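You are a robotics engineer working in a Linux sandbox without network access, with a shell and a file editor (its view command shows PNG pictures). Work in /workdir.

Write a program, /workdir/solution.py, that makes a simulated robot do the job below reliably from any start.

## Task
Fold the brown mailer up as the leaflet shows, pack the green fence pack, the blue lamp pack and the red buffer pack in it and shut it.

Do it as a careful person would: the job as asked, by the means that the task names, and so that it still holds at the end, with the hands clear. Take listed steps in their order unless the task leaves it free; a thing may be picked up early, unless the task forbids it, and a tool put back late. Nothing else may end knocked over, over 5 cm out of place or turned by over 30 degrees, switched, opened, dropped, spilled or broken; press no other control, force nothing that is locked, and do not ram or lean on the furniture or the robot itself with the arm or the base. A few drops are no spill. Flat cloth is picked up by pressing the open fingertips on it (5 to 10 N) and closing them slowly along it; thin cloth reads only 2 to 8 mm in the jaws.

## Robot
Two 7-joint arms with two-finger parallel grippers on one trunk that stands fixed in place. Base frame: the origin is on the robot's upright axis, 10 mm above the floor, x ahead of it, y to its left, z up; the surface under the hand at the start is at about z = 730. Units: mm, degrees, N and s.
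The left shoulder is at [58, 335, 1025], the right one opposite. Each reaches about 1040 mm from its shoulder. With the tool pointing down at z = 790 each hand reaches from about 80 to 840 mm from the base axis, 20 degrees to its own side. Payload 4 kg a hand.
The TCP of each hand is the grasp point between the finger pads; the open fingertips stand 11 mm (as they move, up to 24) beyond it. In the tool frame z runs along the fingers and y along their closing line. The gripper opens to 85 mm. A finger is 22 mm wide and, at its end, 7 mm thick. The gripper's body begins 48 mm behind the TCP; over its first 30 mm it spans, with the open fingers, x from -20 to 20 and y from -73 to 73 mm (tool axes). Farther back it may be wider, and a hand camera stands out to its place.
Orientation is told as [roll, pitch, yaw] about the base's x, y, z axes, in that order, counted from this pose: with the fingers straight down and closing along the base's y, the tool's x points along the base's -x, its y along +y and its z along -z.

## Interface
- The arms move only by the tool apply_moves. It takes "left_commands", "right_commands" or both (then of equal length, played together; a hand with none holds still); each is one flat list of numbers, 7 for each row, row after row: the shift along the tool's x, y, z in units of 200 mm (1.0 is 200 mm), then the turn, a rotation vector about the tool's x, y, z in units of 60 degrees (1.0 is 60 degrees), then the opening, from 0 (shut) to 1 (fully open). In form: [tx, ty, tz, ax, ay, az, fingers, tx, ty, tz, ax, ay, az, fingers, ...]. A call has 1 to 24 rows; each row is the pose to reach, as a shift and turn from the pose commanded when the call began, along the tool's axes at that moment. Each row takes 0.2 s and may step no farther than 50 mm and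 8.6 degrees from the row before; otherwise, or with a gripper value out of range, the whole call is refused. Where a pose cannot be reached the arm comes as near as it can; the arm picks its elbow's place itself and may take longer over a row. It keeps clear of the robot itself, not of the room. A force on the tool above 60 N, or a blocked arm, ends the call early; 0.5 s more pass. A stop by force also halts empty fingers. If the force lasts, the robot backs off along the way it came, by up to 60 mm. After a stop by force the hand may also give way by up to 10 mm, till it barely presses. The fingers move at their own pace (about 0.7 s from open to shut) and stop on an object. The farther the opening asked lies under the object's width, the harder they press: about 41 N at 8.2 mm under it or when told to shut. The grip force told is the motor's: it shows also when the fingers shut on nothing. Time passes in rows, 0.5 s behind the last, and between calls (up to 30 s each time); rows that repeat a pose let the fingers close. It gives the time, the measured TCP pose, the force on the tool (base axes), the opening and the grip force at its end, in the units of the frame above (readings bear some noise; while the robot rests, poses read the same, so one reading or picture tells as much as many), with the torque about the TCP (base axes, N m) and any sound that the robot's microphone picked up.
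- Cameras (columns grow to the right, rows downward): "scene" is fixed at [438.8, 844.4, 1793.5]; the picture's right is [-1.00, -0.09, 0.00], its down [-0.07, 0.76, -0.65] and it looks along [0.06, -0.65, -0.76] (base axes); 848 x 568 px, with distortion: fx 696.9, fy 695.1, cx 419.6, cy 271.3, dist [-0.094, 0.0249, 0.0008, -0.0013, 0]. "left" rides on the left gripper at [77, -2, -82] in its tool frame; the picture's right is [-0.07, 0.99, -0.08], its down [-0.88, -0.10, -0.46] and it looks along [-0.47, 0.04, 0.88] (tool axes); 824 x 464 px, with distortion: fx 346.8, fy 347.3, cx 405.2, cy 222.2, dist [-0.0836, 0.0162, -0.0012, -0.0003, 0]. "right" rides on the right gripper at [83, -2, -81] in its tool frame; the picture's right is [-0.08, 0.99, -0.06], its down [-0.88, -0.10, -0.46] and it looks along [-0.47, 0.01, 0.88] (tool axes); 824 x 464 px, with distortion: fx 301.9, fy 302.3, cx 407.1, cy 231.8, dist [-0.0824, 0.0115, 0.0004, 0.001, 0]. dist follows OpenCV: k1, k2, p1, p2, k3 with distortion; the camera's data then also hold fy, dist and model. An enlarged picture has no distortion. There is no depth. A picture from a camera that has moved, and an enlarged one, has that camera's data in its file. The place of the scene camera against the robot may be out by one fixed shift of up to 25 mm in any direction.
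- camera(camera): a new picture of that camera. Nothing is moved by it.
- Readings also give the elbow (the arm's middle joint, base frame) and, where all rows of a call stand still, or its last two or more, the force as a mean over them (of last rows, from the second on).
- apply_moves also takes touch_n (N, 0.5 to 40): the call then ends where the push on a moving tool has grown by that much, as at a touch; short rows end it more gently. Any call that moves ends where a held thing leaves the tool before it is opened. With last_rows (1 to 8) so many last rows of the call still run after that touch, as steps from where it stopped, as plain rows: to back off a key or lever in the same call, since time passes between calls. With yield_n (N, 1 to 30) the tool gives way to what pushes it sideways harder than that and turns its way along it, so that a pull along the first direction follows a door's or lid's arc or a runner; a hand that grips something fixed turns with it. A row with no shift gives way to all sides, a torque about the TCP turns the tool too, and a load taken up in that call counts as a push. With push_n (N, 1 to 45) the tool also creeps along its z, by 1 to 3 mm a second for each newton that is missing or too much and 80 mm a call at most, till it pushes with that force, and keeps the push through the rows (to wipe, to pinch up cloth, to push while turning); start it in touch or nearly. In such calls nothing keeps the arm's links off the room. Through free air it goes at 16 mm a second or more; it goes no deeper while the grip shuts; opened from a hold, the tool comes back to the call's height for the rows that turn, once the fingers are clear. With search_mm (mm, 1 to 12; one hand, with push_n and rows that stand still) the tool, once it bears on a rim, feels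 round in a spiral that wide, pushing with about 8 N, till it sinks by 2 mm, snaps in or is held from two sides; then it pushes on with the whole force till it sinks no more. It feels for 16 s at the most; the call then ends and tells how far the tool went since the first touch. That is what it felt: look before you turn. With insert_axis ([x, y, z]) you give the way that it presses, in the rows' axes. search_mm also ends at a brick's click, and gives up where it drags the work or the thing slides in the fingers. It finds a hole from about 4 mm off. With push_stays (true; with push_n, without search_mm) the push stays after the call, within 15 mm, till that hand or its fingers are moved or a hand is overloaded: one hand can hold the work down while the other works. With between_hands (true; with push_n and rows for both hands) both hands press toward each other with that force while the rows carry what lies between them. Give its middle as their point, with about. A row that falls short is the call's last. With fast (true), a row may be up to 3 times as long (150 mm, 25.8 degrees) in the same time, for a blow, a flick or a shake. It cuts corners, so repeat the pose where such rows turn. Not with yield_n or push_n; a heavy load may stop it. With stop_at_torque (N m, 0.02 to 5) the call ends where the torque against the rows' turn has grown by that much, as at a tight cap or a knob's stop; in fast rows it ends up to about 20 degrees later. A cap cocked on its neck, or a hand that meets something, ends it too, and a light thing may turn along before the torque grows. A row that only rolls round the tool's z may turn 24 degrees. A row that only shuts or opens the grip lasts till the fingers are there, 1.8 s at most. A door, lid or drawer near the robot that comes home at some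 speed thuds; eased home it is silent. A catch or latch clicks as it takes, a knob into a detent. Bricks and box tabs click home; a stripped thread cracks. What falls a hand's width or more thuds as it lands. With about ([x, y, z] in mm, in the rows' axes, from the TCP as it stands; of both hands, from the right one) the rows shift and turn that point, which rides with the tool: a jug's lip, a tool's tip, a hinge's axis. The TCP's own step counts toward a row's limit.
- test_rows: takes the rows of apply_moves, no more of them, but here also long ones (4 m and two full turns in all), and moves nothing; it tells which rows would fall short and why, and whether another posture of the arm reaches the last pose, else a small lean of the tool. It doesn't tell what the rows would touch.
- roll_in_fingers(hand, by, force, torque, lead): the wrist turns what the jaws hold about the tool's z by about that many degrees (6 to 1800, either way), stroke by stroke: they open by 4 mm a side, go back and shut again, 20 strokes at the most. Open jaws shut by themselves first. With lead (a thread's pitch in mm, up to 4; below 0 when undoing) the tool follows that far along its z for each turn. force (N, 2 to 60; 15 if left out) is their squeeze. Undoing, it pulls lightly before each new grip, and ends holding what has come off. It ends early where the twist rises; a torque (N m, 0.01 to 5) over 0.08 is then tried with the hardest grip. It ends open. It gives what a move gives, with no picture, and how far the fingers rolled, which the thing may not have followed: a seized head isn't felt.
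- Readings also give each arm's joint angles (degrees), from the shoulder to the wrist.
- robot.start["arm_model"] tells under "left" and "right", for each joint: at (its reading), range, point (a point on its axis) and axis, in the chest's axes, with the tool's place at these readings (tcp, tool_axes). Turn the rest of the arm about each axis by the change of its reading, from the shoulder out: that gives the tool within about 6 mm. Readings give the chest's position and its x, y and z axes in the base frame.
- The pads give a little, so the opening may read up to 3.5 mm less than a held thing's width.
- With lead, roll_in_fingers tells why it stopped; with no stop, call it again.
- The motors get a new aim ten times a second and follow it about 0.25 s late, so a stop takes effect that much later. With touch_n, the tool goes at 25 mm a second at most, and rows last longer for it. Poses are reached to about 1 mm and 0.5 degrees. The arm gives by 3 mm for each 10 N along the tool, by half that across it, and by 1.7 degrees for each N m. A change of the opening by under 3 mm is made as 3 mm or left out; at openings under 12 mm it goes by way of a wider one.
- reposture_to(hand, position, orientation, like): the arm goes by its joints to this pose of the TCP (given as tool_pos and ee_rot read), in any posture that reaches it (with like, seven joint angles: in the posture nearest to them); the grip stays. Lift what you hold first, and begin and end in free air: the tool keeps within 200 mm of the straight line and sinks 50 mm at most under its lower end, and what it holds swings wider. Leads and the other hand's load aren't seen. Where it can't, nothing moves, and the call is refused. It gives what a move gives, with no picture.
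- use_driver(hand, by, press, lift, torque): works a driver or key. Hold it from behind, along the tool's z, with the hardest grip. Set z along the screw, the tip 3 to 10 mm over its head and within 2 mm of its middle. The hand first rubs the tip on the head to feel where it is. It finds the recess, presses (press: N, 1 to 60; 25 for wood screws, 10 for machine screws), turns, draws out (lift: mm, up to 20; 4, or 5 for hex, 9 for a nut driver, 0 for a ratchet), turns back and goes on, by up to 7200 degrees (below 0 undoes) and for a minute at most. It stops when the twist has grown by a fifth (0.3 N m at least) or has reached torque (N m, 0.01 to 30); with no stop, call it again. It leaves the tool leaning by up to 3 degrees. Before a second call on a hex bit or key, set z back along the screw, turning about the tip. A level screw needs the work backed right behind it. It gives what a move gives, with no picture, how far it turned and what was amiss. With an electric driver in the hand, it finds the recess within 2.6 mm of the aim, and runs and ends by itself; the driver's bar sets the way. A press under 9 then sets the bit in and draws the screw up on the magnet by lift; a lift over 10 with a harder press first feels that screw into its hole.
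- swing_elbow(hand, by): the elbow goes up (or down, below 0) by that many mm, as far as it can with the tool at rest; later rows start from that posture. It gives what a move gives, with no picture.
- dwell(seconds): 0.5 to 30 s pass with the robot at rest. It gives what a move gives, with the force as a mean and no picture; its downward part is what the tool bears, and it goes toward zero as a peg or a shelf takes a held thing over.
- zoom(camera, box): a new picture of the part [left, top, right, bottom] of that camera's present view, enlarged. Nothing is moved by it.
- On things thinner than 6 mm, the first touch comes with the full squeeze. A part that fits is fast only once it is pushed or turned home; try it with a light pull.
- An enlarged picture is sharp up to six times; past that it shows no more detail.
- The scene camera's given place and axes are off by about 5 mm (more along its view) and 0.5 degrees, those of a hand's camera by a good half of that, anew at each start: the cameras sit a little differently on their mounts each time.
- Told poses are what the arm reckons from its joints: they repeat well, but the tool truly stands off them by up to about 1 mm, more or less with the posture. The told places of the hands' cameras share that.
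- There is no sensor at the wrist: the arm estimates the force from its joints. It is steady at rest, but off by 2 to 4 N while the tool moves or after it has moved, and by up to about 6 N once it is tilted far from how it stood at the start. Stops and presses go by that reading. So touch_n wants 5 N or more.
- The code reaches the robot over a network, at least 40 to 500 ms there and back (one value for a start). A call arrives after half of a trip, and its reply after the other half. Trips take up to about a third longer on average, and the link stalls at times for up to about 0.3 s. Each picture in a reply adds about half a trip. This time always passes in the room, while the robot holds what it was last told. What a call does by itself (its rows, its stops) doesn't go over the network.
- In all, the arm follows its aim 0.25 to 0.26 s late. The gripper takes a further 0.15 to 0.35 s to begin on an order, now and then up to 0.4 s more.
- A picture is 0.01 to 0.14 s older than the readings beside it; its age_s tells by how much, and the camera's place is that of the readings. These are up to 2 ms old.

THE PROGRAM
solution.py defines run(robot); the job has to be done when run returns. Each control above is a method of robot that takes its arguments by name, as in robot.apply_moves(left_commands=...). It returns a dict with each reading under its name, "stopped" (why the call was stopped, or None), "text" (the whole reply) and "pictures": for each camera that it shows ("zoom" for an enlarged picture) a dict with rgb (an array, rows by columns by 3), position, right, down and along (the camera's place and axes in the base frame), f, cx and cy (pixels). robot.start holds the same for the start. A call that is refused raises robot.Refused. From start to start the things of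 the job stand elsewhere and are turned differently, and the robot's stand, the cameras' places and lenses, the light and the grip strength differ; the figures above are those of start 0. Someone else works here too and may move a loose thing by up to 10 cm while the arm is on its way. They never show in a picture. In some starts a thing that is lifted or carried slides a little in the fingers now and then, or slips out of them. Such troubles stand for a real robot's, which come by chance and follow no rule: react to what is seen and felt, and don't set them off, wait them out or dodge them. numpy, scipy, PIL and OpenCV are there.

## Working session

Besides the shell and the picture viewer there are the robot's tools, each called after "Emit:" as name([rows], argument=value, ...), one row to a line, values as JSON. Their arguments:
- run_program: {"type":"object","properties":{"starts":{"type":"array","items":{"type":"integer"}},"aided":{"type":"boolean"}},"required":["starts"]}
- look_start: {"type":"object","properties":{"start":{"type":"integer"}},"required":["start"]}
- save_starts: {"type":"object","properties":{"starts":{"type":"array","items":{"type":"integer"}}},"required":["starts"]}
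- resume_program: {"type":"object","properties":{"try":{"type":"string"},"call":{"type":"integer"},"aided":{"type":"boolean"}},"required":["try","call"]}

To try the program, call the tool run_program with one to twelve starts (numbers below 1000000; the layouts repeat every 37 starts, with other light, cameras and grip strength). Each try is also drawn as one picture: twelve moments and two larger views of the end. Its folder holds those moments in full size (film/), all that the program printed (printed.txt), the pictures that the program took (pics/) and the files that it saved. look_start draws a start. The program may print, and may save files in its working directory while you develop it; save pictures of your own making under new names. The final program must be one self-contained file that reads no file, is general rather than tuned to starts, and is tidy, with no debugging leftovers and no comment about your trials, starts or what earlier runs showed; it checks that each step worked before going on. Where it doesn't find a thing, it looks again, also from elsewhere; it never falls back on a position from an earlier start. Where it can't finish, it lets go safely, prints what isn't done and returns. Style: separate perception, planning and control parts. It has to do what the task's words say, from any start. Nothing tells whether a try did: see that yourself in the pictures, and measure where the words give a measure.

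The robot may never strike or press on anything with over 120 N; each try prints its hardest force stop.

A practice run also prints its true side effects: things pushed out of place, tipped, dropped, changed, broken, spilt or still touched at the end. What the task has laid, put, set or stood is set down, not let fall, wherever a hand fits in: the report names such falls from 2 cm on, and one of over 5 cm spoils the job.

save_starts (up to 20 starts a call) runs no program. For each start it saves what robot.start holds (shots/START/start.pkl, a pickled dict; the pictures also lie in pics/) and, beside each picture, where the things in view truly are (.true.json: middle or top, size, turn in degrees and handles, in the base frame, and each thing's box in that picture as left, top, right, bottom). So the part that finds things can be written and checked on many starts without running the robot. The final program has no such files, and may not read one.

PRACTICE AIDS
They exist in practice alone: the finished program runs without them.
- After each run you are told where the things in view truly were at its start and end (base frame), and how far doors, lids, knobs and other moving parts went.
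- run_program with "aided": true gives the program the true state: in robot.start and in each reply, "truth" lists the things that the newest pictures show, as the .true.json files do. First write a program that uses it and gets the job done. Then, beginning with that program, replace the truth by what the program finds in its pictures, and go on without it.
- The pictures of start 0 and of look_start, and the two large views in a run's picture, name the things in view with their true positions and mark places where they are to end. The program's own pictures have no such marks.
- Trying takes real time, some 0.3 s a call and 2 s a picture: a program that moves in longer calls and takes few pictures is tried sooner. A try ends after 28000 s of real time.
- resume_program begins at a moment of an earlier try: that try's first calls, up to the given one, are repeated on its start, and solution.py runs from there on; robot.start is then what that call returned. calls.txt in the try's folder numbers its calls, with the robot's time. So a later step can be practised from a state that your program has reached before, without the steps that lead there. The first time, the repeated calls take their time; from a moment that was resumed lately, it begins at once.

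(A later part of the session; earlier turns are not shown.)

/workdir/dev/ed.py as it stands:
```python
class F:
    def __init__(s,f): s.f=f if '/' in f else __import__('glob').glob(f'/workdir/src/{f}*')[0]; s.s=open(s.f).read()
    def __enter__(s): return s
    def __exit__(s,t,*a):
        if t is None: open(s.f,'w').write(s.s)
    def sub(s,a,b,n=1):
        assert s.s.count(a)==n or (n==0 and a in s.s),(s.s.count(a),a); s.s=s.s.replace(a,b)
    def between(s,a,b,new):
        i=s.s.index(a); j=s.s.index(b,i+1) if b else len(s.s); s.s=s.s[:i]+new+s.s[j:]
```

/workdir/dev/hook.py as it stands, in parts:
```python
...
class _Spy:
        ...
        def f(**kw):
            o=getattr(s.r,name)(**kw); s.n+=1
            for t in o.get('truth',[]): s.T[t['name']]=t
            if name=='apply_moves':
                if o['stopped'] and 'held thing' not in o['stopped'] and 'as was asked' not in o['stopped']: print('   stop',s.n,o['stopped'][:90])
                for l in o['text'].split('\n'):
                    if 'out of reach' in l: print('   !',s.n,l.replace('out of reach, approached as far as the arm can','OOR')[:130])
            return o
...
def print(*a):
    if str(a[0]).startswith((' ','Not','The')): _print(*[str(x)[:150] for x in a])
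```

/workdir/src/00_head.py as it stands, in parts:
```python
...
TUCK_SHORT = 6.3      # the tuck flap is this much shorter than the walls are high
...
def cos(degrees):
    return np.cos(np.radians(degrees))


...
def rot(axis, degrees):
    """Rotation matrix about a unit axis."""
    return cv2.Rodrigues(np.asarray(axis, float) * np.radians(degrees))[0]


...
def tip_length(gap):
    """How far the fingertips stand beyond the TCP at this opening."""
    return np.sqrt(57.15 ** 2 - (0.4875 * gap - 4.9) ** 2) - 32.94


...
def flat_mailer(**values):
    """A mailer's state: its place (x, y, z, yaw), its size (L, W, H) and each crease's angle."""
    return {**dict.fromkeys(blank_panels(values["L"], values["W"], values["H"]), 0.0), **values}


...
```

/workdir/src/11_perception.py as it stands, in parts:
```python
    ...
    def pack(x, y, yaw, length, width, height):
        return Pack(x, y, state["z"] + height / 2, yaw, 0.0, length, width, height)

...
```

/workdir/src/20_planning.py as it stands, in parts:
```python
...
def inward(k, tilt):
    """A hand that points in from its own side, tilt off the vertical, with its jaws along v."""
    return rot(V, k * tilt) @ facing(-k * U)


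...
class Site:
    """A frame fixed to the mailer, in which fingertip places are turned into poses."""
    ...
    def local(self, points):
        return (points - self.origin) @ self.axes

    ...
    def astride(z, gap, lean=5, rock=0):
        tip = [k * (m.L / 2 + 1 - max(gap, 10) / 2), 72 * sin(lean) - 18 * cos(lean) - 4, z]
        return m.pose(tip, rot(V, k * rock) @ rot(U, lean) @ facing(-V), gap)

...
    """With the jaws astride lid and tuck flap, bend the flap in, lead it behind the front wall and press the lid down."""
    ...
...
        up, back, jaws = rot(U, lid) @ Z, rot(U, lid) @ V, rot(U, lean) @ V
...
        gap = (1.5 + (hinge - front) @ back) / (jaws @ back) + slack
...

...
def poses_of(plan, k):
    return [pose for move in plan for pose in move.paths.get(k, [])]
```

View /workdir/runs/059_start7/film.png

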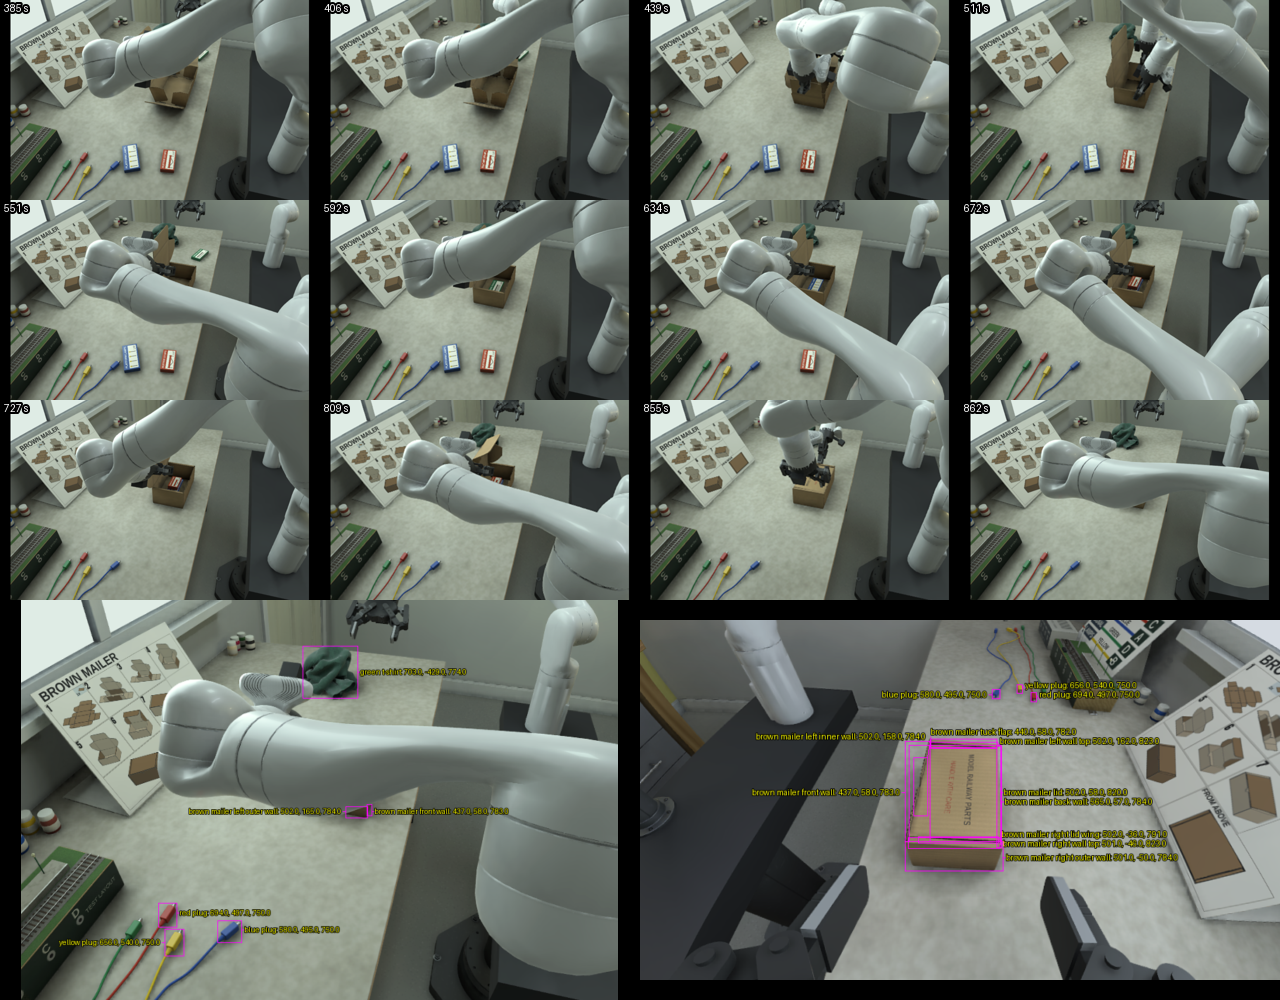

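```bash
cd /workdir && cat > tmp/e1.py <<'EOF'
import sys; sys.path.insert(0,'dev')
from ed import F
with F('20') as f:
    f.sub("pack.width - 2, pack.width + 13, (k, pack.width - 11,","pack.width - 5, pack.width + 13, (k, pack.width - 12,")
    f.sub("def plan_shut(m, k):","def plan_shut(m, k, attempt):")
    f.between("    def astride(lid, tuck, lean, slack=0):","    reach = astride(*stages[-1])[1]",'''    def astride(lid, tuck, lever, lean, slack=0):
        up, back, jaws = rot(U, lid) @ Z, rot(U, lid) @ V, rot(U, lean) @ V
        front = hinge + deep * up + rot(U, lid + tuck) @ [0, 1.5, lever]
        gap = (1.5 + (hinge - front) @ back) / (jaws @ back) + slack
        pose = m.pose(front + jaws * gap / 2, rot(U, lean) @ inward(k, 0), gap, (3 * V - 4 * Z) * (slack == 0))
        return pose, (front + jaws * gap - hinge) @ up

    flap = m.H - TUCK_SHORT
    bent = 105 + np.degrees(np.arcsin(flap / deep / 2)) + 4 * attempt
    entry = next(lid for lid in range(30, 90) if deep * cos(lid) + flap * cos(lid + bent) < 0)
    stages = [(2, 85, 25, 0, 10), (15, 95, 28, 0, 8), (30, 106, 34, 5, 2), (entry - 12, bent, flap - 25, 10),
              (entry + 3, bent, flap - 25, 12), (75, 106, 25, 15)]
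''')
with F('40') as f:
    f.sub("plan_shut(Site(self.state), k)","plan_shut(Site(self.state), k, attempt)")
EOF
grep -q "def plan_shut(m, k):" src/20_planning.py && python3 tmp/e1.py; grep -n "plan_shut" dev/chk.py; cat > tmp/q1.py <<'EOF'
exec(open('/workdir/dev/p.py').read())
for W,H in ((121,66),(121,81),(136,66),(136,81)):
    m=Site(flat_mailer(x=500,y=0,z=738,yaw=-90,L=210,W=W,H=H,back=90,tuck=60))
    print(W,H,[(np.round(m.local(p.p+p.R[:,2]*tip_length(p.gap)-0*p.R[:,1]))[1:].tolist(),round(p.gap)) for p in poses_of(plan_shut(m,-1,0),-1)[3:10]])
EOF
python3 tmp/q1.py; dev/mk from=060s2:18
```

```text
44:    yield 'shut',s,plan_shut(Site(s),1),(s:={**s,'lid':90})
121 66 [([51.0, 188.0], 36), ([24.0, 173.0], 39), ([-2.0, 147.0], 40), ([-14.0, 116.0], 41), ([-18.0, 91.0], 51), ([-28.0, 80.0], 52), ([-43.0, 84.0], 80)]
121 81 [([51.0, 203.0], 36), ([24.0, 188.0], 39), ([-2.0, 162.0], 40), ([-4.0, 131.0], 50), ([-8.0, 108.0], 59), ([-28.0, 95.0], 52), ([-43.0, 99.0], 80)]
136 66 [([58.0, 203.0], 36), ([27.0, 187.0], 39), ([-2.0, 160.0], 40), ([-21.0, 119.0], 44), ([-23.0, 90.0], 57), ([-35.0, 83.0], 52), ([-50.0, 87.0], 80)]
136 81 [([58.0, 218.0], 36), ([27.0, 202.0], 39), ([-2.0, 175.0], 40), ([-10.0, 135.0], 54), ([-13.0, 108.0], 66), ([-35.0, 98.0], 52), ([-50.0, 102.0], 80)]
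060_start2 call 407
```

Emit:
resume_program(try="060_start2", call=407, aided=true)

```text
start 2: the program ran to its end; ended at 1185 s after 160 calls; force stops 0; side effects: none; picture: runs/061_start2/film.png
truly, at the start (base frame, mm): brown mailer middle [591.0, -9.0, 739.0], turned -62.0 degrees; green fence pack middle [460.0, 345.0, 747.0], turned -69.0 degrees; brown mailer inside top [595.0, -6.0, 741.0], turned -62.0 degrees; blue lamp pack middle [565.0, -351.0, 746.0], turned 95.0 degrees; red buffer pack middle [542.0, 359.0, 745.0], turned 111.0 degrees; brown mailer left inner wall middle [478.0, 200.0, 739.0], turned to 0.0 degrees (shut 90.0, open 0.0); brown mailer left wall top middle [498.0, 163.0, 739.0], turned to 0.0 degrees (shut 90.0, open 0.0); brown mailer front wall middle [498.0, -59.0, 739.0], turned to 0.0 degrees (shut 90.0, open 0.0); brown mailer left outer wall middle [518.0, 125.0, 739.0], turned to 0.0 degrees (shut 90.0, open 0.0); brown mailer right front ear middle [565.0, -181.0, 739.0], turned to -0.0 degrees (shut 90.0, open 0.0); brown mailer left back ear middle [616.0, 164.0, 739.0], turned to 0.0 degrees (shut 90.0, open 0.0); brown mailer left front ear middle [433.0, 64.0, 739.0], turned to -0.0 degrees (shut 90.0, open 0.0); blue plug middle [575.0, 417.0, 744.0], turned 108.0 degrees; brown mailer right outer wall middle [663.0, -142.0, 739.0], turned to 0.0 degrees (shut 90.0, open 0.0); brown mailer left lid wing middle [713.0, 207.0, 739.0], turned to 0.0 degrees (shut 90.0, open 0.0); brown mailer right wall top middle [683.0, -180.0, 739.0], turned to 0.0 degrees (shut 90.0, open 0.0)
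truly, at the end (base frame, mm): brown mailer middle [547.0, -13.0, 739.0], turned -101.0 degrees; brown mailer left lid wing middle [559.0, 86.0, 828.0], turned to 92.8 degrees (shut 90.0, open 0.0); brown mailer left wall top middle [567.0, 94.0, 818.0], turned to 92.8 degrees (shut 90.0, open 0.0); brown mailer right lid wing middle [522.0, -110.0, 828.0], turned to 92.6 degrees (shut 90.0, open 0.0); brown mailer right wall top middle [526.0, -120.0, 818.0], turned to 93.1 degrees (shut 90.0, open 0.0); brown mailer left outer wall middle [568.0, 98.0, 779.0], turned to 89.7 degrees (shut 90.0, open 0.0); brown mailer right outer wall middle [525.0, -124.0, 779.0], turned to 89.7 degrees (shut 90.0, open 0.0); brown mailer tuck flap middle [469.0, 2.0, 878.0], turned to 48.7 degrees (shut 90.0, open 0.0); brown mailer lid middle [557.0, -15.0, 853.0], turned to 56.6 degrees (shut 90.0, open 0.0); brown mailer back wall middle [611.0, -25.0, 779.0], turned to 91.0 degrees (shut 90.0, open 0.0); brown mailer front wall middle [482.0, -1.0, 778.0], turned to 90.8 degrees (shut 90.0, open 0.0); blue plug middle [575.0, 417.0, 744.0], turned 108.0 degrees; yellow plug middle [645.0, 452.0, 744.0], turned -76.0 degrees; red plug middle [671.0, 470.0, 745.0], turned 141.0 degrees; green plug middle [720.0, 465.0, 744.0], turned 161.0 degrees; green t-shirt middle [825.0, -501.0, 770.0], its own corners (two of the hem, then the upper outer ends) [[903.0, -484.0, 739.0], [833.0, -504.0, 739.0], [762.0, -411.0, 739.0], [891.0, -569.0, 739.0]], the middle of its top edge [739.0, -491.0, 743.0], 20% lying open
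truly, parts that move: brown mailer left inner wall turns from 90 (shut) to 0 (open) degrees: 0 at the start, 0 to 100.2 on the way, 86.6 at the end; brown mailer left wall top turns from 90 (shut) to 0 (open) degrees: 0 at the start, 0 to 94.7 on the way, 92.8 at the end; brown mailer front wall turns from 90 (shut) to 0 (open) degrees: 0 at the start, 0 to 91 on the way, 90.8 at the end; brown mailer left outer wall turns from 90 (shut) to 0 (open) degrees: 0 at the start, 0 to 89.8 on the way, 89.7 at the end; brown mailer right front ear turns from 90 (shut) to 0 (open) degrees: -0 at the start, -0 to 90.1 on the way, 89.6 at the end; brown mailer left back ear turns from 90 (shut) to 0 (open) degrees: 0 at the start, 0 to 89.6 on the way, 89.6 at the end; brown mailer left front ear turns from 90 (shut) to 0 (open) degrees: -0 at the start, -0 to 89.6 on the way, 89.6 at the end; brown mailer right outer wall turns from 90 (shut) to 0 (open) degrees: 0 at the start, 0 to 90.3 on the way, 89.7 at the end
 18a@431 lid=56 tuck=48 ; 18b@458 lid=14 tuck=51 ; 18b@480 lid=56 tuck=49 ; 18c@502 lid=13 tuck=52 ; 18c@524 lid=56 tuck=49 ; 18d@545 lid=13 tuck=52 ; 18d@567 lid=57 tuck=49 ;Not done: shut the lid
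```

```bash
cd /workdir && sed -i 's/plan_shut(Site(s),1)/plan_shut(Site(s),1,0)/' dev/chk.py; dev/t - 18 | cut -c1-140 | sed 's/ R\[[^ ]*//'
```

```text
18 shut the lid 0
411 
412 
413 
414  L[0,67,228]g0.0f[0,1,-1]
415  L[0,57,215]g36.0f[1,1,2] B=91 tuck=62 lid=8
416  L[0,26,201]g39.2f[0,1,4] tuck=68 lid=23
417  L[0,-5,176]g40.0/3f[-1,-3,6] tuck=82 lid=42
418  L[-3,-14,131]g54.4/4f[-5,-7,4] B=86 x=541 y=-15 yaw=-97 lid=70 tuck=81
419  L[-3,-18,104]g65.6/4f[-5,-5,3] lid=83 tuck=72
420  L[-2,-34,94]g52.0f[1,-1,2] B=91 tuck=64
421  L[0,-49,101]g80.4f[0,2,2] tuck=60 lid=77
422  L[0,-50,83]g82.4/7f[1,4,14] F=91 tuck=50 lid=87
424  L[-235,-52,215]g80.0f[1,2,1] lid=56 tuck=48
425  L[-235,-52,215]g80.0f[1,2,1]
426  L[-235,-52,215]g80.0f[1,2,1]
427  L[-234,-52,215]g80.0f[1,3,0]
428 
```

```bash
cd /workdir && python3 - <<'EOF'
import sys; sys.path.insert(0,'dev')
from ed import F
with F('20') as f:
    f.sub('astride(lid, m.state["tuck"], 0, 14)','astride(lid, m.state["tuck"], 25, 0, 14)')
EOF
dev/mk from=060s2:18
```

```text
060_start2 call 407
```

Emit:
resume_program(try="060_start2", call=407, aided=true)

```text
start 2: the program ran to its end; ended at 897 s after 24 calls; force stops 0; side effects: none; picture: runs/062_start2/film.png
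truly, at the start (base frame, mm): brown mailer middle [591.0, -9.0, 739.0], turned -62.0 degrees; green fence pack middle [460.0, 345.0, 747.0], turned -69.0 degrees; brown mailer inside top [595.0, -6.0, 741.0], turned -62.0 degrees; blue lamp pack middle [565.0, -351.0, 746.0], turned 95.0 degrees; red buffer pack middle [542.0, 359.0, 745.0], turned 111.0 degrees; brown mailer left inner wall middle [478.0, 200.0, 739.0], turned to 0.0 degrees (shut 90.0, open 0.0); brown mailer left wall top middle [498.0, 163.0, 739.0], turned to 0.0 degrees (shut 90.0, open 0.0); brown mailer front wall middle [498.0, -59.0, 739.0], turned to 0.0 degrees (shut 90.0, open 0.0); brown mailer left outer wall middle [518.0, 125.0, 739.0], turned to 0.0 degrees (shut 90.0, open 0.0); brown mailer right front ear middle [565.0, -181.0, 739.0], turned to -0.0 degrees (shut 90.0, open 0.0); brown mailer left back ear middle [616.0, 164.0, 739.0], turned to 0.0 degrees (shut 90.0, open 0.0); brown mailer left front ear middle [433.0, 64.0, 739.0], turned to -0.0 degrees (shut 90.0, open 0.0); blue plug middle [575.0, 417.0, 744.0], turned 108.0 degrees; brown mailer right outer wall middle [663.0, -142.0, 739.0], turned to 0.0 degrees (shut 90.0, open 0.0); brown mailer left lid wing middle [713.0, 207.0, 739.0], turned to 0.0 degrees (shut 90.0, open 0.0); brown mailer right wall top middle [683.0, -180.0, 739.0], turned to 0.0 degrees (shut 90.0, open 0.0)
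truly, at the end (base frame, mm): brown mailer left wall top middle [537.0, 95.0, 818.0], turned to 93.0 degrees (shut 90.0, open 0.0); brown mailer right wall top middle [525.0, -123.0, 818.0], turned to 93.3 degrees (shut 90.0, open 0.0); brown mailer left outer wall middle [537.0, 99.0, 779.0], turned to 89.7 degrees (shut 90.0, open 0.0); brown mailer left lid wing middle [537.0, 86.0, 786.0], turned to 92.8 degrees (shut 90.0, open 0.0); brown mailer right outer wall middle [525.0, -126.0, 779.0], turned to 89.7 degrees (shut 90.0, open 0.0); brown mailer right lid wing middle [527.0, -114.0, 786.0], turned to 92.7 degrees (shut 90.0, open 0.0); brown mailer left inner wall middle [537.0, 91.0, 779.0], turned to 86.5 degrees (shut 90.0, open 0.0); brown mailer right inner wall middle [525.0, -119.0, 779.0], turned to 86.2 degrees (shut 90.0, open 0.0); brown mailer lid middle [531.0, -14.0, 816.0], turned to 91.1 degrees (shut 90.0, open 0.0); brown mailer back wall middle [597.0, -17.0, 779.0], turned to 91.0 degrees (shut 90.0, open 0.0); brown mailer front wall middle [464.0, -10.0, 778.0], turned to 89.3 degrees (shut 90.0, open 0.0); brown mailer tuck flap middle [467.0, -10.0, 777.0], turned to 88.6 degrees (shut 90.0, open 0.0); blue plug middle [575.0, 417.0, 744.0], turned 108.0 degrees; yellow plug middle [645.0, 452.0, 744.0], turned -76.0 degrees; red plug middle [671.0, 470.0, 745.0], turned 141.0 degrees; green plug middle [720.0, 465.0, 744.0], turned 161.0 degrees
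truly, parts that move: brown mailer left inner wall turns from 90 (shut) to 0 (open) degrees: 0 at the start, 0 to 86.5 on the way, 86.5 at the end; brown mailer left wall top turns from 90 (shut) to 0 (open) degrees: 0 at the start, 0 to 93 on the way, 93 at the end; brown mailer front wall turns from 90 (shut) to 0 (open) degrees: 0 at the start, 0 to 89.7 on the way, 89.3 at the end; brown mailer left outer wall turns from 90 (shut) to 0 (open) degrees: 0 at the start, 0 to 89.7 on the way, 89.7 at the end; brown mailer right front ear turns from 90 (shut) to 0 (open) degrees: -0 at the start, -0 to 89.8 on the way, 89.6 at the end; brown mailer left back ear turns from 90 (shut) to 0 (open) degrees: 0 at the start, 0 to 89.6 on the way, 89.6 at the end; brown mailer left front ear turns from 90 (shut) to 0 (open) degrees: -0 at the start, -0 to 89.6 on the way, 89.6 at the end; brown mailer right outer wall turns from 90 (shut) to 0 (open) degrees: 0 at the start, 0 to 90.1 on the way, 89.7 at the end
 18a@431 lid=91(+11) tuck=89 ;The mailer is folded, packed and shut.
```

```bash
cd /workdir && dev/t - 18 | cut -c1-140 | sed 's/ R\[[^ ]*//' | sed -n 5,15p
```

```text
414  L[0,63,241]g36.4f[1,1,0]
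415  L[0,56,215]g36.4/1f[2,2,4] tuck=82 lid=2
416  L[0,26,201]g39.6f[2,1,2] B=91 tuck=89 lid=14
417  L[0,-4,174]g40.0/2f[0,-1,4] tuck=100 lid=32
418  L[0,-13,132]g54.0/4f[0,-4,4] B=88 tuck=117 lid=57
419  L[0,-17,104]g65.2/3f[0,-4,3] lid=72 tuck=115
420  L[-1,-32,97]g54.4/7f[-1,3,3] B=91 tuck=108
421  L[0,-50,100]g80.0f[0,1,1] tuck=99 lid=79
422  L[0,-53,79]g81.2/4f[1,4,8] tuck=89 lid=91
424  L[-234,-52,214]g80.0f[1,2,1]
425  L[-235,-52,214]g80.0f[1,2,1]
```

```bash
cd /workdir; cp -r src tmp/src_062; dev/mk
```

```text
(no output)
```

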